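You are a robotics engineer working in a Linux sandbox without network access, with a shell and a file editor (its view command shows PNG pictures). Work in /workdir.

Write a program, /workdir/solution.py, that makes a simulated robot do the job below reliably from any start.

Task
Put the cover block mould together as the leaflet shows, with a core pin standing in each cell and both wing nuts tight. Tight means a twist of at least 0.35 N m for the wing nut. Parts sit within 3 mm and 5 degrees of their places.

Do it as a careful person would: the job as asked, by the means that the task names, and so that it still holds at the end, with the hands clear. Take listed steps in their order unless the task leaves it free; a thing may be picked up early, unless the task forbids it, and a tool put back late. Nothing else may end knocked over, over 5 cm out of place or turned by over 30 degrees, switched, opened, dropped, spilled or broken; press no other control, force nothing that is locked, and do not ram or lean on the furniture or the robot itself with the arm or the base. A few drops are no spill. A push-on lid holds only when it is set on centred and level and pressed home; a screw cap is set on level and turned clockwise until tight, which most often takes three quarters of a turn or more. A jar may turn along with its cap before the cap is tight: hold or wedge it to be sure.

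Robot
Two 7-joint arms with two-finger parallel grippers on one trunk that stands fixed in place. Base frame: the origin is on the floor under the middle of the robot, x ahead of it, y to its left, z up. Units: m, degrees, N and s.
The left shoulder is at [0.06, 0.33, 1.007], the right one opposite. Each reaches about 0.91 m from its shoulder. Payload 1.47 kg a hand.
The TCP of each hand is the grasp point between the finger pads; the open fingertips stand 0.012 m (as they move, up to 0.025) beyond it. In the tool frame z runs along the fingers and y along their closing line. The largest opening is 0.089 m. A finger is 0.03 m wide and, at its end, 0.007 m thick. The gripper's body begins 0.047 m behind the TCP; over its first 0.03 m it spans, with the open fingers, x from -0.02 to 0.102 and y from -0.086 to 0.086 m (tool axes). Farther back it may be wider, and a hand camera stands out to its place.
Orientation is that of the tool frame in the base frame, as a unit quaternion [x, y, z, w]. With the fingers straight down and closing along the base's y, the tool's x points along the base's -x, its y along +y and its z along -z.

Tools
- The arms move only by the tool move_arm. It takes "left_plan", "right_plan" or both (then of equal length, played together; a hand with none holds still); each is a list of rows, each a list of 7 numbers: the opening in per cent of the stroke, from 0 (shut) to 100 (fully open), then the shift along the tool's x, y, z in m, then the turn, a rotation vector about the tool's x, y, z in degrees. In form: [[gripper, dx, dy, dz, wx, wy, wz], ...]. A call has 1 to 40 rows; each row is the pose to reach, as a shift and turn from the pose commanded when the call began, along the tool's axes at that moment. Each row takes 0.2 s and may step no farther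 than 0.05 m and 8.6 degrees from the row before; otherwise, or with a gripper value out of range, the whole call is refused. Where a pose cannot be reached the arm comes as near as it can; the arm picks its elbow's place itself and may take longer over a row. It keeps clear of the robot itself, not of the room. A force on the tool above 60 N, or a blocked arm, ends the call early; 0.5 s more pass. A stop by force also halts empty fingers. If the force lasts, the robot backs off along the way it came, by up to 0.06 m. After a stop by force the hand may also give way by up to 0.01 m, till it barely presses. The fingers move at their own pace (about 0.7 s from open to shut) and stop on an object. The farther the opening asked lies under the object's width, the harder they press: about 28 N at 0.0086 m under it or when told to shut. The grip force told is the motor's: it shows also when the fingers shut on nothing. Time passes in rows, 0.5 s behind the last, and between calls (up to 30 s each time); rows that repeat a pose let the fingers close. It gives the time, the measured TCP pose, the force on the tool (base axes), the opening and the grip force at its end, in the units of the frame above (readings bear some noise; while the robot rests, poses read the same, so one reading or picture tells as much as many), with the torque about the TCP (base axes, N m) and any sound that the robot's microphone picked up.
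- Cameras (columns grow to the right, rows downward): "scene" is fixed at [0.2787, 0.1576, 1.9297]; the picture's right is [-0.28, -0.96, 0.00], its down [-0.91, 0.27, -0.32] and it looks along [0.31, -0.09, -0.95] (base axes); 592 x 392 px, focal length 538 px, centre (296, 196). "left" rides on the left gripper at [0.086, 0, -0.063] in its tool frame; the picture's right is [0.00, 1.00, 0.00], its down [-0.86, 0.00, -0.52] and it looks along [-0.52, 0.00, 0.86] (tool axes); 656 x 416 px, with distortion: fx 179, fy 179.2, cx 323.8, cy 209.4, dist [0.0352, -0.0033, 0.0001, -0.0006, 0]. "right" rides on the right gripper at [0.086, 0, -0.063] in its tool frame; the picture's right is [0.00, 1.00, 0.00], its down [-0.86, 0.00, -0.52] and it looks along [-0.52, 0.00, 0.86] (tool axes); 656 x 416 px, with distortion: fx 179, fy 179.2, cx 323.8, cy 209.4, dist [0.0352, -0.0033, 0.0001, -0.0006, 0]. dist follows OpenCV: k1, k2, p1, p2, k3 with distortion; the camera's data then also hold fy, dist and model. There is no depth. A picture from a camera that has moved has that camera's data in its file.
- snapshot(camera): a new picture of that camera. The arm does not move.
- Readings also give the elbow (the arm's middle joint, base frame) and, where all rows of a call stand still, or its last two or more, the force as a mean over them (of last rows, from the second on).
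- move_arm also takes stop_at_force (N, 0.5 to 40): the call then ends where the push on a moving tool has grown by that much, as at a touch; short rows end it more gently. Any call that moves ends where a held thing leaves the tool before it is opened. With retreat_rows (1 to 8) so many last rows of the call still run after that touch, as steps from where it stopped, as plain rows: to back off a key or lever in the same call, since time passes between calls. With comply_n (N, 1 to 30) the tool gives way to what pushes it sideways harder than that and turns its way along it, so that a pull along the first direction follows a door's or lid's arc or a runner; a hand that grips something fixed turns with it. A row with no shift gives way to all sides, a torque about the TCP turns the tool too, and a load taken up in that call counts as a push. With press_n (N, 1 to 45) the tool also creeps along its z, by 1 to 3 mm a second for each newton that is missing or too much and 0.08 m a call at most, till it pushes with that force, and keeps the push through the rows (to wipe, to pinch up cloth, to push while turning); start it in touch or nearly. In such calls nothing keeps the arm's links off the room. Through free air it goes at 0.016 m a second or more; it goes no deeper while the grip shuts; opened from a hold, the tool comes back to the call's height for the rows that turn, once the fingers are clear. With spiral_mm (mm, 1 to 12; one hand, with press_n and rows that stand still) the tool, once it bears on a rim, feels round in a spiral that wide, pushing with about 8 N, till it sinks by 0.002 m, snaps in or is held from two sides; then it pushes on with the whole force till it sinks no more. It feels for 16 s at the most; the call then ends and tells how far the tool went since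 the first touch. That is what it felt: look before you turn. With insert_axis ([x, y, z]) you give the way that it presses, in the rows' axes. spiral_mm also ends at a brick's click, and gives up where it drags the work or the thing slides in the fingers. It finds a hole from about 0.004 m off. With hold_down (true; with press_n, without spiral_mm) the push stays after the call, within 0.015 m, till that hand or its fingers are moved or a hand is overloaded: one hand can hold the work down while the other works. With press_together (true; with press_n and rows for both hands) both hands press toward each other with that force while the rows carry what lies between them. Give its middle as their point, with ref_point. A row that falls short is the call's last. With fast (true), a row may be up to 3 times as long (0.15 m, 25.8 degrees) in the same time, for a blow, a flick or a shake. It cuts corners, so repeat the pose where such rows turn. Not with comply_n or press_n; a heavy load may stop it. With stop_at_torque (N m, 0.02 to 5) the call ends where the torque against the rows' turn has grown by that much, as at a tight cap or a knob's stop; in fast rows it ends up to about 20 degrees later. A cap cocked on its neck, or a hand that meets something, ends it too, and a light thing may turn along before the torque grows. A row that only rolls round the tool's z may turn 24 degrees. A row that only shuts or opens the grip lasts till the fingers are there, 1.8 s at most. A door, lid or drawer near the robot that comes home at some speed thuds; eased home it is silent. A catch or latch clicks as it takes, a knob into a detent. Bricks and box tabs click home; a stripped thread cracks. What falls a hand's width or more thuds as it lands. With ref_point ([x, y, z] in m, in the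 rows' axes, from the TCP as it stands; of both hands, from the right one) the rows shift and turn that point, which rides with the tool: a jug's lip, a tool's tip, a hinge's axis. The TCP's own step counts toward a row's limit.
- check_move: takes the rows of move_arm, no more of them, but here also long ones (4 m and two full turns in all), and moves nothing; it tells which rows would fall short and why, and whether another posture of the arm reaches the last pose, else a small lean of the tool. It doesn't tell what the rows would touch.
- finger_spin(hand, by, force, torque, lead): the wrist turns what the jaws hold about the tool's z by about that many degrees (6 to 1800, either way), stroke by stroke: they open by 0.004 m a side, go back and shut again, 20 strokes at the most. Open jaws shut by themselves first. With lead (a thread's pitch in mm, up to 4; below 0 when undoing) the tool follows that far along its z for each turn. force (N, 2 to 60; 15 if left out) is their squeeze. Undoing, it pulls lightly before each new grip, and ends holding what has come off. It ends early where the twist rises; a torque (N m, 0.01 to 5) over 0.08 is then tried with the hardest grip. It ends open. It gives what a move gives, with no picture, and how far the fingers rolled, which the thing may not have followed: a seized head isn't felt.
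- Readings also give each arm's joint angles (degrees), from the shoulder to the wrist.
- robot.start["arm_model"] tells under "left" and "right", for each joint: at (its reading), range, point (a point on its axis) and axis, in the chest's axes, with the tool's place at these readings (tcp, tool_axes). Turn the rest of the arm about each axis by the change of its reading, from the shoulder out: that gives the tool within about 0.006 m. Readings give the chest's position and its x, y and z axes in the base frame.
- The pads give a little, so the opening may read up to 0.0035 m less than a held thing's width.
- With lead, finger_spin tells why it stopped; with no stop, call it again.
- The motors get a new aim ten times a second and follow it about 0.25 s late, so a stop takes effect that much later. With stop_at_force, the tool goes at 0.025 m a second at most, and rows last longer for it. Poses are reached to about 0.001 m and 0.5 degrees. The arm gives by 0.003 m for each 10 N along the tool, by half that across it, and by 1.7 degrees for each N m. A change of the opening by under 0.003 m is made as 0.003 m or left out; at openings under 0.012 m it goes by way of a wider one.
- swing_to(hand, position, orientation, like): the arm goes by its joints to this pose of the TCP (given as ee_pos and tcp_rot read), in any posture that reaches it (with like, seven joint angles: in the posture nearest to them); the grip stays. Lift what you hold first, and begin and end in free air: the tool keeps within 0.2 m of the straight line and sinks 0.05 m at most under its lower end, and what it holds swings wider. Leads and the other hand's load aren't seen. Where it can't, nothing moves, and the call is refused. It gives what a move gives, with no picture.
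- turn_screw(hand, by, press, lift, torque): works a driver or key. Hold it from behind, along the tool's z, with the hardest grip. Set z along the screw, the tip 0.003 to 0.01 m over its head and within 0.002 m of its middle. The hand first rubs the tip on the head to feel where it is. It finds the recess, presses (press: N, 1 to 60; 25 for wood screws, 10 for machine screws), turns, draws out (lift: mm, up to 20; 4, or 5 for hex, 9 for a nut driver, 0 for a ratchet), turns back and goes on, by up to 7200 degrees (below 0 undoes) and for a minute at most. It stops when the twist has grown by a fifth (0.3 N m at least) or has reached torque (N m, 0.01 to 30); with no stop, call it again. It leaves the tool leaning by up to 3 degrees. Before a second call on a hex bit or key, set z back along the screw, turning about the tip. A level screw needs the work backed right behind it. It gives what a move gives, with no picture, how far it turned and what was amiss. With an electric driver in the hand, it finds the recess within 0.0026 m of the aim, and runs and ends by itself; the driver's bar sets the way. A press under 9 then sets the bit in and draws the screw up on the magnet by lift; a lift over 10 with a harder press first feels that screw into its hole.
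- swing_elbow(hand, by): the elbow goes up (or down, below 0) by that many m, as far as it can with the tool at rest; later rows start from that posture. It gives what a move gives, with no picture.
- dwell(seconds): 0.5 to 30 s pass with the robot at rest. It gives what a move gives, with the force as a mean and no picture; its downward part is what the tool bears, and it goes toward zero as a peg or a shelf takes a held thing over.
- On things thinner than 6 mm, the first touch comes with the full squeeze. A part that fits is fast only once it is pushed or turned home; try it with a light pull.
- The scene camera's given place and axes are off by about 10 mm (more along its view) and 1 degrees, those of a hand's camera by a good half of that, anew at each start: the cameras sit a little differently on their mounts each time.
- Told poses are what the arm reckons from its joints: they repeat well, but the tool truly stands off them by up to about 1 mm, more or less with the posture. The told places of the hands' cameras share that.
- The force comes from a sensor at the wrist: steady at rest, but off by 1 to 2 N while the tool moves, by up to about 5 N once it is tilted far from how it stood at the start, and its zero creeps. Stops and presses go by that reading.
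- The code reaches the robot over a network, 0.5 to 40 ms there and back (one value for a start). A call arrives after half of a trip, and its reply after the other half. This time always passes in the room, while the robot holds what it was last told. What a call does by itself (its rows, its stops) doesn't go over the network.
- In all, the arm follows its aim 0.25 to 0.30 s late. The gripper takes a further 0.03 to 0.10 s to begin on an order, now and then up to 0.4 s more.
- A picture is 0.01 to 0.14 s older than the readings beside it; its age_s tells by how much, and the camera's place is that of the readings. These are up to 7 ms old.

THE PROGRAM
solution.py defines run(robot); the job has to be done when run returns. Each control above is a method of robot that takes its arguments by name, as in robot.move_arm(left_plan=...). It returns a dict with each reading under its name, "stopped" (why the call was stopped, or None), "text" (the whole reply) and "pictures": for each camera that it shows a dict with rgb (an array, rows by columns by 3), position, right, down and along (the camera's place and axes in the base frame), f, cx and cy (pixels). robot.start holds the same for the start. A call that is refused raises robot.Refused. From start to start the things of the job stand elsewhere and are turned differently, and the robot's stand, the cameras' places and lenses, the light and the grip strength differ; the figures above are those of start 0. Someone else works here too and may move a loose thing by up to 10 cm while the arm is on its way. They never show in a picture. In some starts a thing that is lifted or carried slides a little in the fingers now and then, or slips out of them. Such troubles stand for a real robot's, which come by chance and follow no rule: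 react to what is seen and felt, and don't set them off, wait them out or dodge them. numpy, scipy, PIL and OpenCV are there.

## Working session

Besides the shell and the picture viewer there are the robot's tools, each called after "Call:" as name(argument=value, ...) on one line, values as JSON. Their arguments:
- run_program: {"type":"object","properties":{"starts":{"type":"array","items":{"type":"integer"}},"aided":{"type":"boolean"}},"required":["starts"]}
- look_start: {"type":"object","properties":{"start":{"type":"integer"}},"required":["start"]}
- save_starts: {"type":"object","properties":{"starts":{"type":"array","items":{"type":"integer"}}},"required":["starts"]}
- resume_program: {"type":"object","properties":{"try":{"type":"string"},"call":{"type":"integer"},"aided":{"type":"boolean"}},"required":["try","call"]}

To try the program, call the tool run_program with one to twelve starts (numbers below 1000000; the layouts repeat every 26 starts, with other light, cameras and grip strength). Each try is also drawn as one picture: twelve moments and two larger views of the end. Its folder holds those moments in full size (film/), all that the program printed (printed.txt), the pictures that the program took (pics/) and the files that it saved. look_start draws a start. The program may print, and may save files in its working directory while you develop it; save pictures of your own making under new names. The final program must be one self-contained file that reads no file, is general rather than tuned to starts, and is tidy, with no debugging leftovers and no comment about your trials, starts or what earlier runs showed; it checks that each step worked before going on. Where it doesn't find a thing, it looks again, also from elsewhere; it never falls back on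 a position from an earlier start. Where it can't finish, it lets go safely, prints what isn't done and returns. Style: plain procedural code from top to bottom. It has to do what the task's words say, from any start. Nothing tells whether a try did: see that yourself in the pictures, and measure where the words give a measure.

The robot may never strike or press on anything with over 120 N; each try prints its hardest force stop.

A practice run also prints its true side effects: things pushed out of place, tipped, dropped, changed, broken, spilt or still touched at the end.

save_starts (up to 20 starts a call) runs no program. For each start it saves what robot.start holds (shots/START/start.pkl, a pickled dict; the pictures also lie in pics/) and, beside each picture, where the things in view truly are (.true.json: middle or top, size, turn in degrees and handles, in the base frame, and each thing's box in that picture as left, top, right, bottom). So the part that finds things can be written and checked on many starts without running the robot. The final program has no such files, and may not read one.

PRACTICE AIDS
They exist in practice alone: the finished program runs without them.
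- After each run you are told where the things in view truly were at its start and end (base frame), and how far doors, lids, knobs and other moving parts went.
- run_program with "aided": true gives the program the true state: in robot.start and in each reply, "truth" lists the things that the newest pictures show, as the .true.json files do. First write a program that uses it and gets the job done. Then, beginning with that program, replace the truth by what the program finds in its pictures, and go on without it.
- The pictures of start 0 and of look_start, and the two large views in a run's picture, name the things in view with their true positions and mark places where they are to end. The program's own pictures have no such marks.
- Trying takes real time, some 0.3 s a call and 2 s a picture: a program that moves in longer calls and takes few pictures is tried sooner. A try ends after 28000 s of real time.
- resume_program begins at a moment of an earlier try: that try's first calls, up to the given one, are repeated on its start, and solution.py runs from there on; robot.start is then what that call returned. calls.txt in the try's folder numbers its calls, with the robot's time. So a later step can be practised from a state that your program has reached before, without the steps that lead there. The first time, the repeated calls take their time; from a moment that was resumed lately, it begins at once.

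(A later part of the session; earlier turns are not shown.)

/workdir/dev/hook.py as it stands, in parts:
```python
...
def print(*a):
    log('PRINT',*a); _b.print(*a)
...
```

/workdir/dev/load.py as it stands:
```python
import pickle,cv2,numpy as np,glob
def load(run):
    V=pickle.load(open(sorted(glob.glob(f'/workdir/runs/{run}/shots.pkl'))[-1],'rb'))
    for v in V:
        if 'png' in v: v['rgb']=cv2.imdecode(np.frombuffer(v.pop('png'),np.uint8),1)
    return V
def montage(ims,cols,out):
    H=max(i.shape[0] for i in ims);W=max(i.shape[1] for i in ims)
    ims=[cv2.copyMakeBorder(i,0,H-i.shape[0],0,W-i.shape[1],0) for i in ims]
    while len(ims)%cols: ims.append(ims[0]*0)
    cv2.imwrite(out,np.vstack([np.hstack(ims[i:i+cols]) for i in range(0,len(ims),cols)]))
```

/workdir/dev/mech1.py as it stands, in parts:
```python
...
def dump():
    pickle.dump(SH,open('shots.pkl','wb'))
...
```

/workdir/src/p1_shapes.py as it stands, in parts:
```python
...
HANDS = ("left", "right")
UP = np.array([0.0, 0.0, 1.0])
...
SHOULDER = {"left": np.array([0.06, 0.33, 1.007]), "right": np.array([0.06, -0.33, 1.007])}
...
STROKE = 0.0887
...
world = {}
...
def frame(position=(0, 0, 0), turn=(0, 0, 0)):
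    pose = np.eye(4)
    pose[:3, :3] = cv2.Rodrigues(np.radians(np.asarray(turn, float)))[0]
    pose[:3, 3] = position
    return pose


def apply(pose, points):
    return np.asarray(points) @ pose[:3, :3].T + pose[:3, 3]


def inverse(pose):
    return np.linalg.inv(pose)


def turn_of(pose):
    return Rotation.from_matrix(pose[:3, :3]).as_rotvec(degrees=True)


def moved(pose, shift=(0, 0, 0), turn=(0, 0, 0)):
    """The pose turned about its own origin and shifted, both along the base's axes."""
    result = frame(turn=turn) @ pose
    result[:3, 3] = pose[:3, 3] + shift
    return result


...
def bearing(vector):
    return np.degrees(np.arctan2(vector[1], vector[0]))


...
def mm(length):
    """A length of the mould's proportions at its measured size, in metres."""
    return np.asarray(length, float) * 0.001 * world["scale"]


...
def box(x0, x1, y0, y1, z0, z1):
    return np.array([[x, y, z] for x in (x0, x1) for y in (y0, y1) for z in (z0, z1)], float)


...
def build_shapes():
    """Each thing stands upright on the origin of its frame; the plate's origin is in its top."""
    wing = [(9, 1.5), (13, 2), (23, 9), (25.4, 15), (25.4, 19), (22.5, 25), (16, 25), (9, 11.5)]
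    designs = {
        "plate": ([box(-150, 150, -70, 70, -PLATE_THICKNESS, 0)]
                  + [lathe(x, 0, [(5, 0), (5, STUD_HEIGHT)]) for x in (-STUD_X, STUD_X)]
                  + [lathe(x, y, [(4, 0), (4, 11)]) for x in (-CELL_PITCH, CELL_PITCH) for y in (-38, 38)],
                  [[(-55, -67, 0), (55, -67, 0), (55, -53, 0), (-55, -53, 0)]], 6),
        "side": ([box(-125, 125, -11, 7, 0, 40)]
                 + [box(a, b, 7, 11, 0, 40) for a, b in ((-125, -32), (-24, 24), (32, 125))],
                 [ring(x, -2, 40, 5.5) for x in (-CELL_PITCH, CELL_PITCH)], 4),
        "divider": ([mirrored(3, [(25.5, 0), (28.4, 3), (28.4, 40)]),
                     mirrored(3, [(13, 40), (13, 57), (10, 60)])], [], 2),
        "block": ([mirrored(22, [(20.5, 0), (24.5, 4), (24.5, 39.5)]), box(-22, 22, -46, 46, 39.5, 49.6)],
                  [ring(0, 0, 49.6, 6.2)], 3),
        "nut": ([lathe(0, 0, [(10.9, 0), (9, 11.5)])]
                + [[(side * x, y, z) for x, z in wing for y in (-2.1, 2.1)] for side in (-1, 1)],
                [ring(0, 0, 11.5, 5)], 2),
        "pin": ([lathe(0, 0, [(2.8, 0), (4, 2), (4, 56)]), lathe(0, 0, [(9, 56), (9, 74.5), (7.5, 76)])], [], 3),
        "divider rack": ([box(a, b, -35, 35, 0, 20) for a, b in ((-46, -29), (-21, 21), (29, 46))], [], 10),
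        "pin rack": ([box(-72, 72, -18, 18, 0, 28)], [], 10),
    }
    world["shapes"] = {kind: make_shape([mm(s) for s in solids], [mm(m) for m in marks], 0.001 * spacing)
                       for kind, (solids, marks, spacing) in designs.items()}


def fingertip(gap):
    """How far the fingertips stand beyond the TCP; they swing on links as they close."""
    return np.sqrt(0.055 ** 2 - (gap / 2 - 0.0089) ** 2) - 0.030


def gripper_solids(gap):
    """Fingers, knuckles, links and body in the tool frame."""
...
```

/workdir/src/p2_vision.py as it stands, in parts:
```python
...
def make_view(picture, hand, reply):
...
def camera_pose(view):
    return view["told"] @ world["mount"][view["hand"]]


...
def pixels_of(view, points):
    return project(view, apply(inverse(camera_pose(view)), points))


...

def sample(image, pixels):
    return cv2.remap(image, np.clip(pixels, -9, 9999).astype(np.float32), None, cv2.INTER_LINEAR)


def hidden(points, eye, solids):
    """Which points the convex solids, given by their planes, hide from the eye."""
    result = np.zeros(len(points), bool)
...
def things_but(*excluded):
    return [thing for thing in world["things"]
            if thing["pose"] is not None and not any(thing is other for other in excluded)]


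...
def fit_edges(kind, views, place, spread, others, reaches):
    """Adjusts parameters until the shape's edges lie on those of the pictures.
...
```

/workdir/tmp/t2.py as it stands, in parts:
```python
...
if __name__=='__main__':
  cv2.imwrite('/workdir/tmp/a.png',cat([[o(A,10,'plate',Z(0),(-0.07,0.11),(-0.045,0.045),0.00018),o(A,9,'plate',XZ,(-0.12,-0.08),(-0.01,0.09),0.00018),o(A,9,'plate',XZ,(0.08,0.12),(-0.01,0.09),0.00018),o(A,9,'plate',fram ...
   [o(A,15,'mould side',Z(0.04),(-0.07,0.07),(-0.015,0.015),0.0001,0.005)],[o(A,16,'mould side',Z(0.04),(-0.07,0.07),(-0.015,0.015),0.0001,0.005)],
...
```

Call:
run_program(starts=[1,2,3,4,5,6,7,8,9,10,11,12], aided=true)

```text
start 1: the program ran to its end; ended at 75 s after 68 calls; force stops 0; side effects: none; picture: runs/013_start1/film.png
truly, at the start (base frame, m): mould side middle [0.585, 0.212, 0.757], turned 15.0 degrees; divider plate middle [0.589, -0.196, 0.773], turned -86.0 degrees; end block middle [0.466, 0.362, 0.762], turned 133.0 degrees; mould side middle [0.726, 0.312, 0.757], turned 19.0 degrees; divider plate middle [0.592, -0.245, 0.773], turned -86.0 degrees; end block middle [0.482, 0.075, 0.762], turned -67.0 degrees; core pin middle [0.688, -0.186, 0.781], turned -86.0 degrees; core pin middle [0.692, -0.234, 0.781], turned -86.0 degrees; core pin middle [0.695, -0.282, 0.781], turned -86.0 degrees; wing nut middle [0.646, 0.396, 0.75], turned -155.0 degrees; wing nut middle [0.806, -0.093, 0.75], turned -151.0 degrees
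truly, at the end (base frame, m): mould side middle [0.585, 0.212, 0.757], turned 15.0 degrees; divider plate middle [0.589, -0.196, 0.773], turned -86.0 degrees; end block middle [0.466, 0.362, 0.762], turned 133.0 degrees; mould side middle [0.726, 0.312, 0.757], turned 19.0 degrees; divider plate middle [0.592, -0.245, 0.773], turned -86.0 degrees; end block middle [0.482, 0.075, 0.762], turned -67.0 degrees; core pin middle [0.688, -0.186, 0.781], turned -86.0 degrees; core pin middle [0.692, -0.234, 0.781], turned -86.0 degrees; core pin middle [0.695, -0.282, 0.781], turned -86.0 degrees; wing nut middle [0.646, 0.396, 0.75], turned -155.0 degrees; wing nut middle [0.806, -0.093, 0.75], turned -151.0 degrees

start 2: the program ran to its end; ended at 71 s after 67 calls; force stops 0; side effects: none; picture: runs/013_start2/film.png
truly, at the start (base frame, m): mould side middle [0.702, 0.185, 0.768], turned 0.0 degrees; divider plate middle [0.594, -0.22, 0.783], turned -89.0 degrees; end block middle [0.442, 0.362, 0.772], turned 78.0 degrees; mould side middle [0.749, 0.296, 0.768], turned -9.0 degrees; divider plate middle [0.595, -0.267, 0.783], turned -89.0 degrees; end block middle [0.436, -0.243, 0.772], turned 88.0 degrees; core pin middle [0.694, -0.215, 0.79], turned -89.0 degrees; core pin middle [0.695, -0.261, 0.79], turned -89.0 degrees; core pin middle [0.696, -0.308, 0.79], turned -89.0 degrees; wing nut middle [0.898, 0.296, 0.761], turned -94.0 degrees; wing nut middle [0.647, -0.359, 0.761], turned -154.0 degrees
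truly, at the end (base frame, m): mould side middle [0.702, 0.185, 0.768], turned 0.0 degrees; divider plate middle [0.594, -0.22, 0.783], turned -89.0 degrees; end block middle [0.442, 0.362, 0.772], turned 78.0 degrees; mould side middle [0.749, 0.296, 0.768], turned -9.0 degrees; divider plate middle [0.595, -0.267, 0.783], turned -89.0 degrees; end block middle [0.436, -0.243, 0.772], turned 88.0 degrees; core pin middle [0.694, -0.215, 0.79], turned -89.0 degrees; core pin middle [0.695, -0.261, 0.79], turned -89.0 degrees; core pin middle [0.696, -0.308, 0.79], turned -89.0 degrees; wing nut middle [0.898, 0.296, 0.761], turned -94.0 degrees; wing nut middle [0.647, -0.359, 0.761], turned -154.0 degrees

start 3: the program ran to its end; ended at 71 s after 67 calls; force stops 0; side effects: none; picture: runs/013_start3/film.png
truly, at the start (base frame, m): mould side middle [0.639, 0.26, 0.767], turned 179.0 degrees; divider plate middle [0.591, -0.172, 0.782], turned -92.0 degrees; end block middle [0.751, 0.457, 0.772], turned -40.0 degrees; mould side middle [0.729, 0.324, 0.767], turned 2.0 degrees; divider plate middle [0.589, -0.218, 0.782], turned -92.0 degrees; end block middle [0.515, -0.314, 0.772], turned -62.0 degrees; core pin middle [0.691, -0.171, 0.79], turned -92.0 degrees; core pin middle [0.689, -0.218, 0.79], turned -92.0 degrees; core pin middle [0.688, -0.264, 0.79], turned -92.0 degrees; wing nut middle [0.468, 0.288, 0.76], turned 108.0 degrees; wing nut middle [0.811, -0.315, 0.76], turned 130.0 degrees
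truly, at the end (base frame, m): mould side middle [0.639, 0.26, 0.767], turned 179.0 degrees; divider plate middle [0.591, -0.172, 0.782], turned -92.0 degrees; end block middle [0.751, 0.457, 0.772], turned -40.0 degrees; mould side middle [0.729, 0.324, 0.767], turned 2.0 degrees; divider plate middle [0.589, -0.218, 0.782], turned -92.0 degrees; end block middle [0.515, -0.314, 0.772], turned -62.0 degrees; core pin middle [0.691, -0.171, 0.79], turned -92.0 degrees; core pin middle [0.689, -0.218, 0.79], turned -92.0 degrees; core pin middle [0.688, -0.264, 0.79], turned -92.0 degrees; wing nut middle [0.468, 0.288, 0.76], turned 108.0 degrees; wing nut middle [0.811, -0.315, 0.76], turned 130.0 degrees

start 4: the program ran to its end; ended at 73 s after 66 calls; force stops 0; side effects: none; picture: runs/013_start4/film.png
truly, at the start (base frame, m): mould side middle [0.619, 0.35, 0.758], turned 5.0 degrees; divider plate middle [0.623, -0.095, 0.775], turned -82.0 degrees; end block middle [0.567, 0.497, 0.763], turned -101.0 degrees; mould side middle [0.454, 0.133, 0.758], turned 58.0 degrees; divider plate middle [0.631, -0.147, 0.775], turned -82.0 degrees; end block middle [0.623, -0.367, 0.763], turned -27.0 degrees; core pin middle [0.722, -0.074, 0.783], turned -82.0 degrees; core pin middle [0.729, -0.127, 0.783], turned -82.0 degrees; core pin middle [0.736, -0.18, 0.783], turned -82.0 degrees; wing nut middle [0.609, 0.42, 0.75], turned 178.0 degrees; wing nut middle [0.809, 0.12, 0.75], turned 174.0 degrees
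truly, at the end (base frame, m): mould side middle [0.619, 0.35, 0.758], turned 5.0 degrees; divider plate middle [0.623, -0.095, 0.775], turned -82.0 degrees; end block middle [0.567, 0.497, 0.763], turned -101.0 degrees; mould side middle [0.454, 0.133, 0.758], turned 58.0 degrees; divider plate middle [0.631, -0.147, 0.775], turned -82.0 degrees; end block middle [0.623, -0.367, 0.763], turned -27.0 degrees; core pin middle [0.722, -0.074, 0.783], turned -82.0 degrees; core pin middle [0.729, -0.127, 0.783], turned -82.0 degrees; core pin middle [0.736, -0.18, 0.783], turned -82.0 degrees; wing nut middle [0.609, 0.42, 0.75], turned 178.0 degrees; wing nut middle [0.809, 0.12, 0.75], turned 174.0 degrees

start 5: the program ran to its end; ended at 71 s after 67 calls; force stops 0; side effects: none; picture: runs/013_start5/film.png
truly, at the start (base frame, m): mould side middle [0.47, 0.249, 0.759], turned -7.0 degrees; divider plate middle [0.606, -0.155, 0.774], turned -84.0 degrees; end block middle [0.531, 0.489, 0.764], turned -132.0 degrees; mould side middle [0.51, 0.348, 0.759], turned 0.0 degrees; divider plate middle [0.61, -0.202, 0.774], turned -84.0 degrees; end block middle [0.777, -0.09, 0.764], turned -16.0 degrees; core pin middle [0.705, -0.142, 0.782], turned -84.0 degrees; core pin middle [0.709, -0.189, 0.782], turned -84.0 degrees; core pin middle [0.714, -0.236, 0.782], turned -84.0 degrees; wing nut middle [0.631, 0.264, 0.752], turned -151.0 degrees; wing nut middle [0.504, 0.08, 0.752], turned 108.0 degrees
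truly, at the end (base frame, m): mould side middle [0.47, 0.249, 0.759], turned -7.0 degrees; divider plate middle [0.606, -0.155, 0.774], turned -84.0 degrees; end block middle [0.531, 0.489, 0.764], turned -132.0 degrees; mould side middle [0.51, 0.348, 0.759], turned 0.0 degrees; divider plate middle [0.61, -0.202, 0.774], turned -84.0 degrees; end block middle [0.777, -0.09, 0.764], turned -16.0 degrees; core pin middle [0.705, -0.142, 0.782], turned -84.0 degrees; core pin middle [0.709, -0.189, 0.782], turned -84.0 degrees; core pin middle [0.714, -0.236, 0.782], turned -84.0 degrees; wing nut middle [0.631, 0.264, 0.752], turned -151.0 degrees; wing nut middle [0.504, 0.08, 0.752], turned 108.0 degrees

start 6: the program ran to its end; ended at 71 s after 67 calls; force stops 0; side effects: none; picture: runs/013_start6/film.png
truly, at the start (base frame, m): mould side middle [0.802, 0.273, 0.761], turned -86.0 degrees; divider plate middle [0.576, -0.015, 0.777], turned -89.0 degrees; end block middle [0.44, 0.164, 0.766], turned 156.0 degrees; mould side middle [0.529, 0.437, 0.761], turned -153.0 degrees; divider plate middle [0.577, -0.066, 0.777], turned -89.0 degrees; end block middle [0.758, -0.004, 0.766], turned -12.0 degrees; core pin middle [0.676, -0.008, 0.785], turned -89.0 degrees; core pin middle [0.677, -0.058, 0.785], turned -89.0 degrees; core pin middle [0.678, -0.109, 0.785], turned -89.0 degrees; wing nut middle [0.709, 0.622, 0.753], turned -8.0 degrees; wing nut middle [0.727, -0.198, 0.753], turned -139.0 degrees
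truly, at the end (base frame, m): mould side middle [0.802, 0.273, 0.761], turned -86.0 degrees; divider plate middle [0.576, -0.015, 0.777], turned -89.0 degrees; end block middle [0.44, 0.164, 0.766], turned 156.0 degrees; mould side middle [0.529, 0.437, 0.761], turned -153.0 degrees; divider plate middle [0.577, -0.066, 0.777], turned -89.0 degrees; end block middle [0.758, -0.004, 0.766], turned -12.0 degrees; core pin middle [0.676, -0.008, 0.785], turned -89.0 degrees; core pin middle [0.677, -0.058, 0.785], turned -89.0 degrees; core pin middle [0.678, -0.109, 0.785], turned -89.0 degrees; wing nut middle [0.709, 0.622, 0.753], turned -8.0 degrees; wing nut middle [0.727, -0.198, 0.753], turned -139.0 degrees

start 7: the program ran to its end; ended at 71 s after 67 calls; force stops 0; side effects: none; picture: runs/013_start7/film.png
truly, at the start (base frame, m): mould side middle [0.739, 0.18, 0.769], turned -42.0 degrees; divider plate middle [0.613, -0.254, 0.785], turned -91.0 degrees; end block middle [0.7, 0.408, 0.773], turned -6.0 degrees; mould side middle [0.496, -0.063, 0.769], turned -111.0 degrees; divider plate middle [0.612, -0.303, 0.785], turned -91.0 degrees; end block middle [0.812, -0.302, 0.773], turned -76.0 degrees; core pin middle [0.713, -0.25, 0.792], turned -91.0 degrees; core pin middle [0.712, -0.299, 0.792], turned -91.0 degrees; core pin middle [0.712, -0.349, 0.792], turned -91.0 degrees; wing nut middle [0.512, 0.201, 0.761], turned -16.0 degrees; wing nut middle [0.547, -0.449, 0.761], turned -35.0 degrees
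truly, at the end (base frame, m): mould side middle [0.739, 0.18, 0.769], turned -42.0 degrees; divider plate middle [0.613, -0.254, 0.785], turned -91.0 degrees; end block middle [0.7, 0.408, 0.773], turned -6.0 degrees; mould side middle [0.496, -0.063, 0.769], turned -111.0 degrees; divider plate middle [0.612, -0.303, 0.785], turned -91.0 degrees; end block middle [0.812, -0.302, 0.773], turned -76.0 degrees; core pin middle [0.713, -0.25, 0.792], turned -91.0 degrees; core pin middle [0.712, -0.299, 0.792], turned -91.0 degrees; core pin middle [0.712, -0.349, 0.792], turned -91.0 degrees; wing nut middle [0.512, 0.201, 0.761], turned -16.0 degrees; wing nut middle [0.547, -0.449, 0.761], turned -35.0 degrees

start 8: the program ran to its end; ended at 75 s after 67 calls; force stops 0; side effects: none; picture: runs/013_start8/film.png
truly, at the start (base frame, m): mould side middle [0.652, 0.197, 0.765], turned -7.0 degrees; divider plate middle [0.573, -0.234, 0.782], turned -91.0 degrees; end block middle [0.666, 0.42, 0.77], turned -151.0 degrees; mould side middle [0.692, 0.298, 0.765], turned 9.0 degrees; divider plate middle [0.572, -0.287, 0.782], turned -91.0 degrees; end block middle [0.701, -0.484, 0.77], turned 21.0 degrees; core pin middle [0.673, -0.23, 0.791], turned -91.0 degrees; core pin middle [0.672, -0.282, 0.791], turned -91.0 degrees; core pin middle [0.672, -0.335, 0.791], turned -91.0 degrees; wing nut middle [0.441, 0.361, 0.757], turned 60.0 degrees; wing nut middle [0.756, -0.231, 0.757], turned -111.0 degrees
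truly, at the end (base frame, m): mould side middle [0.652, 0.197, 0.765], turned -7.0 degrees; divider plate middle [0.573, -0.234, 0.782], turned -91.0 degrees; end block middle [0.666, 0.42, 0.77], turned -151.0 degrees; mould side middle [0.692, 0.298, 0.765], turned 9.0 degrees; divider plate middle [0.572, -0.287, 0.782], turned -91.0 degrees; end block middle [0.701, -0.484, 0.77], turned 21.0 degrees; core pin middle [0.673, -0.23, 0.791], turned -91.0 degrees; core pin middle [0.672, -0.282, 0.791], turned -91.0 degrees; core pin middle [0.672, -0.335, 0.791], turned -91.0 degrees; wing nut middle [0.441, 0.361, 0.757], turned 60.0 degrees; wing nut middle [0.756, -0.231, 0.757], turned -111.0 degrees

start 9: the program ran to its end; ended at 74 s after 68 calls; force stops 0; side effects: none; picture: runs/013_start9/film.png
truly, at the start (base frame, m): mould side middle [0.524, 0.16, 0.769], turned 4.0 degrees; divider plate middle [0.549, -0.24, 0.784], turned -92.0 degrees; end block middle [0.603, 0.43, 0.773], turned 81.0 degrees; mould side middle [0.668, 0.246, 0.769], turned 11.0 degrees; divider plate middle [0.547, -0.288, 0.784], turned -92.0 degrees; end block middle [0.654, -0.454, 0.773], turned -179.0 degrees; core pin middle [0.649, -0.24, 0.792], turned -92.0 degrees; core pin middle [0.647, -0.288, 0.792], turned -92.0 degrees; core pin middle [0.645, -0.337, 0.792], turned -92.0 degrees; wing nut middle [0.76, 0.134, 0.761], turned -165.0 degrees; wing nut middle [0.719, -0.325, 0.761], turned -16.0 degrees
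truly, at the end (base frame, m): mould side middle [0.524, 0.16, 0.769], turned 4.0 degrees; divider plate middle [0.549, -0.24, 0.784], turned -92.0 degrees; end block middle [0.603, 0.43, 0.773], turned 81.0 degrees; mould side middle [0.668, 0.246, 0.769], turned 11.0 degrees; divider plate middle [0.547, -0.288, 0.784], turned -92.0 degrees; end block middle [0.654, -0.454, 0.773], turned -179.0 degrees; core pin middle [0.649, -0.24, 0.792], turned -92.0 degrees; core pin middle [0.647, -0.288, 0.792], turned -92.0 degrees; core pin middle [0.645, -0.337, 0.792], turned -92.0 degrees; wing nut middle [0.76, 0.134, 0.761], turned -165.0 degrees; wing nut middle [0.719, -0.325, 0.761], turned -16.0 degrees

start 10: the program ran to its end; ended at 73 s after 67 calls; force stops 0; side effects: none; picture: runs/013_start10/film.png
truly, at the start (base frame, m): mould side middle [0.434, 0.147, 0.752], turned -172.0 degrees; divider plate middle [0.629, -0.169, 0.769], turned -86.0 degrees; end block middle [0.553, 0.463, 0.757], turned -68.0 degrees; mould side middle [0.609, 0.339, 0.752], turned 170.0 degrees; divider plate middle [0.632, -0.222, 0.769], turned -86.0 degrees; end block middle [0.492, -0.008, 0.757], turned 41.0 degrees; core pin middle [0.728, -0.155, 0.778], turned -86.0 degrees; core pin middle [0.732, -0.209, 0.778], turned -86.0 degrees; core pin middle [0.735, -0.262, 0.778], turned -86.0 degrees; wing nut middle [0.785, 0.408, 0.744], turned -129.0 degrees; wing nut middle [0.804, -0.031, 0.744], turned 123.0 degrees
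truly, at the end (base frame, m): mould side middle [0.434, 0.147, 0.752], turned -172.0 degrees; divider plate middle [0.629, -0.169, 0.769], turned -86.0 degrees; end block middle [0.553, 0.463, 0.757], turned -68.0 degrees; mould side middle [0.609, 0.339, 0.752], turned 170.0 degrees; divider plate middle [0.632, -0.222, 0.769], turned -86.0 degrees; end block middle [0.492, -0.008, 0.757], turned 41.0 degrees; core pin middle [0.728, -0.155, 0.778], turned -86.0 degrees; core pin middle [0.732, -0.209, 0.778], turned -86.0 degrees; core pin middle [0.735, -0.262, 0.778], turned -86.0 degrees; wing nut middle [0.785, 0.408, 0.744], turned -129.0 degrees; wing nut middle [0.804, -0.031, 0.744], turned 123.0 degrees

start 11: the program ran to its end; ended at 69 s after 66 calls; force stops 0; side effects: none; picture: runs/013_start11/film.png
truly, at the start (base frame, m): mould side middle [0.539, 0.277, 0.751], turned 9.0 degrees; divider plate middle [0.605, -0.127, 0.767], turned -86.0 degrees; end block middle [0.446, 0.488, 0.756], turned 110.0 degrees; mould side middle [0.714, 0.437, 0.751], turned 111.0 degrees; divider plate middle [0.609, -0.176, 0.767], turned -86.0 degrees; end block middle [0.599, -0.245, 0.756], turned -58.0 degrees; core pin middle [0.705, -0.115, 0.775], turned -86.0 degrees; core pin middle [0.708, -0.165, 0.775], turned -86.0 degrees; core pin middle [0.712, -0.214, 0.775], turned -86.0 degrees; wing nut middle [0.423, 0.335, 0.744], turned 106.0 degrees; wing nut middle [0.511, -0.066, 0.744], turned 105.0 degrees
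truly, at the end (base frame, m): mould side middle [0.539, 0.277, 0.751], turned 9.0 degrees; divider plate middle [0.605, -0.127, 0.767], turned -86.0 degrees; end block middle [0.446, 0.488, 0.756], turned 110.0 degrees; mould side middle [0.714, 0.437, 0.751], turned 111.0 degrees; divider plate middle [0.609, -0.176, 0.767], turned -86.0 degrees; end block middle [0.599, -0.245, 0.756], turned -58.0 degrees; core pin middle [0.705, -0.115, 0.775], turned -86.0 degrees; core pin middle [0.708, -0.165, 0.775], turned -86.0 degrees; core pin middle [0.712, -0.214, 0.775], turned -86.0 degrees; wing nut middle [0.423, 0.335, 0.744], turned 106.0 degrees; wing nut middle [0.511, -0.066, 0.744], turned 105.0 degrees

start 12: the program ran to its end; ended at 73 s after 69 calls; force stops 0; side effects: none; picture: runs/013_start12/film.png
truly, at the start (base frame, m): mould side middle [0.745, 0.122, 0.767], turned -15.0 degrees; divider plate middle [0.612, -0.276, 0.783], turned -96.0 degrees; end block middle [0.665, 0.331, 0.772], turned 90.0 degrees; mould side middle [0.725, 0.211, 0.767], turned -12.0 degrees; divider plate middle [0.607, -0.325, 0.783], turned -96.0 degrees; end block middle [0.518, -0.377, 0.772], turned 104.0 degrees; core pin middle [0.712, -0.283, 0.791], turned -96.0 degrees; core pin middle [0.707, -0.332, 0.791], turned -96.0 degrees; core pin middle [0.702, -0.38, 0.791], turned -96.0 degrees; wing nut middle [0.778, 0.36, 0.76], turned -21.0 degrees; wing nut middle [0.807, -0.153, 0.76], turned 71.0 degrees
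truly, at the end (base frame, m): mould side middle [0.745, 0.122, 0.767], turned -15.0 degrees; divider plate middle [0.612, -0.276, 0.783], turned -96.0 degrees; end block middle [0.665, 0.331, 0.772], turned 90.0 degrees; mould side middle [0.725, 0.211, 0.767], turned -12.0 degrees; divider plate middle [0.607, -0.325, 0.783], turned -96.0 degrees; end block middle [0.518, -0.377, 0.772], turned 104.0 degrees; core pin middle [0.712, -0.283, 0.791], turned -96.0 degrees; core pin middle [0.707, -0.332, 0.791], turned -96.0 degrees; core pin middle [0.702, -0.38, 0.791], turned -96.0 degrees; wing nut middle [0.778, 0.36, 0.76], turned -21.0 degrees; wing nut middle [0.807, -0.153, 0.76], turned 71.0 degrees
```

```bash
cd /workdir && cat > tmp/t4.py <<'E'
import sys,glob; sys.path.insert(0,'dev')
from load import *
for r in sorted(glob.glob('runs/01[23]_*')):
    V=load(r[5:]); T=list({(t['name'],tuple(t['centre'])):t for v in V for t in v['truth']}.values())
    s=[t for t in T if t['name']=='mould side'][0]['size'][0]/0.25
    L=[t for t in T if t['name']=='leaflet']; P=[t for t in T if t['name']=='core pin']; C=[t for t in T if t['name'].startswith('concrete')]
    a=np.radians(P[0]['yaw']); u=np.array([np.cos(a),np.sin(a)]); v=np.array([-u[1],u[0]])
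    pc=np.mean([p['centre'][:2] for p in P],0); B=pc-0.25*s*u-0.04*v
    uv=lambda l:np.round([(l['centre'][:2]-B)@u,(l['centre'][:2]-B)@v],3)
    l=min(L,key=lambda l:abs(uv(l)[0]))
    print(r[9:],round(s,3),B.round(3),P[0]['yaw'],'leaf',l['size'],np.round(np.array(l['size'])/l['size'][0],3),l['yaw'],uv(l),'cube',C[0]['size'] if C else None,np.mean([uv(c) for c in C],0).round(3))
print({t['name'] for t in T})
E
python3 tmp/t4.py
```

```text
start0 0.924 [0.642 0.034] -86.0 leaf [0.411, 0.189, 0.26] [1.    0.46  0.633] -83.0 [-0.035  0.295] cube [0.048, 0.048, 0.04] [0.353 0.317]
start16 1.028 [ 0.636 -0.375] -103.0 leaf [0.429, 0.197, 0.271] [1.    0.459 0.632] -104.0 [-0.012  0.205] cube [0.051, 0.051, 0.04] [0.38  0.316]
start20 1.048 [ 0.69  -0.036] -99.0 leaf [0.416, 0.191, 0.263] [1.    0.459 0.632] -101.0 [-0.029  0.186] cube [0.052, 0.052, 0.042] [0.383 0.317]
start1 0.972 [0.635 0.006] -86.0 leaf [0.391, 0.179, 0.247] [1.    0.458 0.632] -87.0 [-0.015  0.328] cube [0.05, 0.05, 0.043] [0.366 0.316]
start10 1.072 [0.673 0.056] -86.0 leaf [0.455, 0.208, 0.287] [1.    0.457 0.631] -84.0 [0.028 0.314] cube [0.052, 0.052, 0.038] [0.39  0.317]
start11 0.984 [0.651 0.078] -86.0 leaf [0.388, 0.178, 0.245] [1.    0.459 0.631] -81.0 [-0.009  0.227] cube [0.047, 0.047, 0.038] [0.367 0.317]
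start12 0.98 [ 0.693 -0.084] -96.0 leaf [0.416, 0.191, 0.263] [1.    0.459 0.632] -100.0 [-0.06   0.313] cube [0.049, 0.049, 0.038] [0.368 0.316]
start2 0.932 [ 0.651 -0.029] -89.0 leaf [0.401, 0.184, 0.253] [1.    0.459 0.631] -101.0 [0.037 0.285] cube [0.052, 0.052, 0.038] [0.352 0.318]
start3 0.932 [0.657 0.017] -92.0 leaf [0.391, 0.179, 0.247] [1.    0.458 0.632] -87.0 [0.015 0.229] cube [0.048, 0.048, 0.04] [0.354 0.317]
start4 1.06 [0.653 0.13 ] -82.0 leaf [0.45, 0.206, 0.284] [1.    0.458 0.631] -82.0 [0.032 0.319] cube [0.05, 0.05, 0.04] [0.386 0.317]
start5 0.944 [0.645 0.042] -84.0 leaf [0.398, 0.182, 0.251] [1.    0.457 0.631] -80.0 [-0.136  0.257] cube [0.051, 0.051, 0.038] [0.36  0.316]
start6 1.012 [0.633 0.194] -89.0 leaf [0.419, 0.192, 0.265] [1.    0.458 0.632] -89.0 [-0.009  0.317] cube [0.05, 0.05, 0.038] [0.373 0.317]
start7 0.992 [ 0.677 -0.051] -91.0 leaf [0.438, 0.201, 0.277] [1.    0.459 0.632] -91.0 [-0.104  0.309] cube [0.047, 0.047, 0.041] [0.367 0.318]
start8 1.06 [ 0.637 -0.017] -91.0 leaf [0.415, 0.19, 0.262] [1.    0.458 0.631] -87.0 [-0.02   0.269] cube [0.053, 0.053, 0.041] [0.386 0.317]
start9 0.972 [ 0.616 -0.044] -92.0 leaf [0.411, 0.189, 0.26] [1.    0.46  0.633] -96.0 [0.009 0.303] cube [0.051, 0.051, 0.042] [0.366 0.316]
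{'core pin', 'concrete cover block', 'end block', 'divider plate', 'mould side', 'wing nut', 'leaflet'}
```

```bash
cd /workdir && python3 - <<'E'
s=open('src/p1_shapes.py').read()
s=s.replace('''        "pin rack": ([box(-72, 72, -18, 18, 0, 28)], [], 10),
''','''        "pin rack": ([box(-72, 72, -18, 18, 0, 28)], [], 10),
        "cube": ([box(-25, 25, -25, 25, 0, 40)], [], 10),
        "leaflet": ([[(x, y, z) for x in (-210, 210) for y, z in ((-96, 0), (45, 265), (96, 0))]], [], 10),
''')
s=s.replace('''def fingertip(gap):''','''def distance_to(shape, points):
    """How far points lie outside a shape; negative within it."""
    return np.min([(points @ planes[:, :3].T + planes[:, 3]).max(axis=-1) for planes in shape["planes"]], axis=0)


def fingertip(gap):''')
open('src/p1_shapes.py','w').write(s)
s=open('src/p2_vision.py').read()
s=s.replace('''def sample(image, pixels):
    return cv2.remap(image, np.clip(pixels, -9, 9999).astype(np.float32), None, cv2.INTER_LINEAR)
''','''def sample(image, pixels):
    count = pixels.size // 2
    rows = np.resize(np.clip(pixels, -9, 9999).astype(np.float32), (count // 256 + 1, 256, 2))
    values = cv2.remap(image, rows, None, cv2.INTER_LINEAR).reshape(-1, *image.shape[2:])
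    return values[:count].reshape(pixels.shape[:-1] + image.shape[2:])
''')
open('src/p2_vision.py','w').write(s)
E
cat > dev/off.py <<'E'
import sys,glob,pickle,time; sys.path.insert(0,'/workdir/dev')
from load import *
for f in sorted(glob.glob('/workdir/src/p*.py')): exec(compile(open(f).read(),f,'exec'))
np.set_printoptions(suppress=True,linewidth=200,precision=4)
def reset():
    world.clear(); world.update(mount={h:np.eye(4) for h in HANDS+("scene",)},things=[],scale=1.0,opening={h:STROKE for h in HANDS}); build_shapes()
def views_of(V):
    out=[]
    for v in V:
        w=make_view(v,v['hand'],v['reply']); w['rgb']=v['rgb']; w['truth']=v.get('truth'); w['tag']=v['tag']; out.append(w)
    return out
NAMES={'mould side':'side','divider plate':'divider','end block':'block','core pin':'pin','wing nut':'nut','leaflet':'leaflet','concrete cover block':'cube'}
def truth_things(V):
    T=list({(t['name'],tuple(t['centre'])):t for v in V for t in v['truth']}.values())
    return [dict(kind=NAMES[t['name']],pose=frame(t['centre'][:2]+[t['foot_top_z'][0]],(0,0,t['yaw'])),size=t['size']) for t in T if t['name'] in NAMES]
def overlay(view,things,k=2,grip=True):
    im=cv2.resize(view['rgb'][:,:,::-1],None,fx=k,fy=k,interpolation=cv2.INTER_CUBIC)
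    for t in things:
        if t['pose'] is None: continue
        sh=world['shapes'][t['kind']]; P=apply(t['pose'],sh['edges'][:,0]); eye=camera_pose(view)[:3,3]
        ok=~hidden(sh['edges'][:,0],apply(inverse(t['pose']),eye),sh['planes'])
        for x,y in (pixels_of(view,P[ok])+.5)*k-.5:
            if 0<=x<im.shape[1]-1 and 0<=y<im.shape[0]-1: im[int(round(y)),int(round(x))]=(0,255,255)
    if grip and view['gripper']:
        for s in gripper_solids(view.get('gap',STROKE)):
            cv2.polylines(im,[cv2.convexHull(np.clip(pixels_of(view,apply(view['tool'],s))*k,-3000,3000).astype(np.int32))],True,(255,0,255))
    return im[::-1,::-1].copy() if view['hand']!='scene' else im
E
cat > tmp/t5.py <<'E'
exec(open('/workdir/dev/off.py').read())
def calibrate(plate,views,reaches):
    mounts,pose,scale=dict(world['mount']),plate['pose'],world['scale']
    def parts(x):
        return moved(pose,x[:3],x[3]*UP),1+x[4],{h:mounts[h]@frame(x[k:k+3],x[k+3:k+6]) for h,k in zip(HANDS,(5,11))}
    def place(x,view):
        k=5+6*HANDS.index(view['hand'])
        return inverse(view['told']@mounts[view['hand']]@frame(x[k:k+3],x[k+3:k+6]))@moved(pose,x[:3],x[3]*UP)@np.diag([1+x[4]]*3+[1])
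    x,sup=fit_edges('plate',views,place,[.02,.02,.02,4,.06]+([.005]*3+[.6]*3)*2,things_but(plate),reaches)
    plate['pose'],g,m=parts(x); world['mount'].update(m); world['scale']*=g; build_shapes()
    return sup
CAL={}
for r in sorted(glob.glob('runs/01[23]_*')):
    reset(); V=load(r[5:]); W=views_of(V); T=truth_things(V)
    P=[t for t in T if t['kind']=='pin']; sd=[t for t in T if t['kind']=='side'][0]
    B=P[0]['pose'].copy(); B[:3,3]=np.mean([p['pose'][:3,3] for p in P],0); B=B@frame((-.25,-.04,0)); B[2,3]=sd['pose'][2,3]+0.016*sd['size'][0]/.25
    plate=dict(kind='plate',pose=moved(B,np.random.uniform(-.008,.008,3),UP*2)); t=time.time()
    calibrate(plate,W[3:9]+W[14:20],(16,12,8,5,3)); sup=calibrate(plate,W[3:],(3,2,1.5,1.5))
    print(r[9:],round(sup,2),(plate['pose']-B)[:3,3]*1000,round(bearing(plate['pose'][:3,0])-bearing(B[:3,0]),2),round(world['scale']/(sd['size'][0]/.25),4),[np.r_[world['mount'][h][:3,3]*1000,turn_of(world['mount'][h])].round(1) for h in HANDS],round(time.time()-t,1),
      [min(np.hypot(*(apply(plate['pose'],mm([x,0,0]))-SHOULDER[h])[:2]) for h in HANDS).round(3) for x in (-103,0,103)])
    CAL[r[5:]]=dict(mount=world['mount'],scale=world['scale'],plate=plate['pose'])
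    if r.endswith('start16'): montage([overlay(W[i],T+[plate],1.5) for i in (6,17,22,12)],2,'tmp/a.png')
pickle.dump(CAL,open('tmp/cal2.pkl','wb'))
E
python3 tmp/t5.py
```

```text
start0 0.75 [-0.9243 15.4104 -0.9003] 0.04 1.0023 [array([  3.7,  -2.4, -12.8,  -0. ,  -0.4,   0.5]), array([ 3.1, -5. ,  3.5, -0.3, -0.2,  0.2])] 0.6 [np.float64(0.597), np.float64(0.636), np.float64(0.66)]
start16 0.83 [ 3.9254 14.9577  0.1924] -0.35 0.9991 [array([-5.9, -0.4, -3.5, -0.5,  0.3,  0. ]), array([ 4. , -5.5,  5.3,  0.1,  0.4, -0. ])] 0.7 [np.float64(0.606), np.float64(0.579), np.float64(0.571)]
start20 0.45 [0.5997 6.3387 0.2075] 0.39 1.0178 [array([  5.3,  -0.3, -11.6,  -0.2,  -0.8,  -0.8]), array([-4.7,  0.8, -5.2, -0.2, -0.2, -0.5])] 0.7 [np.float64(0.697), np.float64(0.692), np.float64(0.639)]
start1 0.83 [-0.3556 14.5082 -0.3386] -0.27 0.9982 [array([-7.1,  1.6,  2.6,  0.3, -0. , -0.1]), array([-0.2,  1.6, -0.2, -0.5,  0.1, -0. ])] 0.6 [np.float64(0.603), np.float64(0.649), np.float64(0.635)]
start10 0.8 [ 0.3686 14.2801  0.7708] -0.11 1.0019 [array([ 0.5, -7.1, -3.4,  0.1, -0. ,  0.4]), array([ 4. , -3.7,  1.5, -0.1, -0.3, -0.1])] 0.6 [np.float64(0.63), np.float64(0.675), np.float64(0.679)]
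start11 0.81 [-2.0074 14.6901  0.4983] 0.17 0.9998 [array([ 1.1,  1.3,  0.6, -0.4,  0.2, -0.1]), array([-1.7,  0.2,  1.2,  0.2, -0.6, -0.6])] 0.6 [np.float64(0.596), np.float64(0.634), np.float64(0.679)]
start12 0.75 [ 1.6247 15.5591  0.7846] -0.3 1.0003 [array([ 1.6,  2.4, -8. ,  0.2, -0.1, -0.4]), array([-3.6, -3.4,  2.1,  0.1, -0. ,  0.4])] 0.6 [np.float64(0.709), np.float64(0.689), np.float64(0.646)]
start2 0.8 [-1.5829 15.4329  1.1144] 0.37 1.0032 [array([ 3.9, -0.8,  1.8, -0.6, -0.2,  0.5]), array([ 1.7, -6.8,  5.2, -0.5,  0.4,  0.1])] 0.6 [np.float64(0.63), np.float64(0.674), np.float64(0.637)]
start3 0.74 [-0.4822 14.8588  0.4939] 0.24 1.0 [array([ 0.9, -4.7, -3.7, -0. , -0.1,  0.3]), array([ 0.8,  5.9, -7.3, -0.2, -0.3, -0.3])] 0.6 [np.float64(0.629), np.float64(0.661), np.float64(0.658)]
start4 0.83 [-2.19   15.2554 -0.779 ] 0.08 1.002 [array([-2.2, -2. ,  3.7, -0.9, -0.3,  0. ]), array([ 1.3, -1.5,  2.8, -0.3,  0.3, -0.6])] 0.6 [np.float64(0.584), np.float64(0.625), np.float64(0.681)]
start5 0.74 [ 0.3296 15.0555  1.4804] -0.36 1.0012 [array([-6.8, -3. , -8.8,  0. ,  0.2,  0.6]), array([ 0.4, -6.1, -3. ,  0.3,  0.4, -0.1])] 0.6 [np.float64(0.597), np.float64(0.639), np.float64(0.666)]
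start6 0.81 [-0.0765 15.1527 -0.3144] 0.14 1.0004 [array([ 2.6,  1. ,  6.4,  0.5, -0.3,  0. ]), array([  5.7,  -1. , -11.5,  -0.1,  -0.6,   0.3])] 0.6 [np.float64(0.571), np.float64(0.586), np.float64(0.618)]
start7 0.73 [-1.6175 14.7174 -0.7226] 0.62 1.0021 [array([-3.1, -2.8, -7. , -0.7,  0.3, -0. ]), array([-7.8, -1.6, -3.9, -0.1,  0.6,  0.1])] 0.6 [np.float64(0.669), np.float64(0.683), np.float64(0.644)]
start8 0.73 [-0.1832 15.0924 -1.1454] 0.11 1.0003 [array([ 4.8,  5.1,  7.7, -0.2,  0.2,  0.1]), array([-3.5, -0.4,  2.3,  0.4, -0.7, -0.2])] 0.6 [np.float64(0.625), np.float64(0.656), np.float64(0.61)]
start9 0.81 [ 2.6498 15.0563  0.0495] -0.47 1.0021 [array([-4.7, -2.5, -7.7, -0. ,  0.4, -0.3]), array([3. , 3.1, 7.6, 0.1, 0.3, 0.2])] 0.6 [np.float64(0.616), np.float64(0.638), np.float64(0.592)]
```

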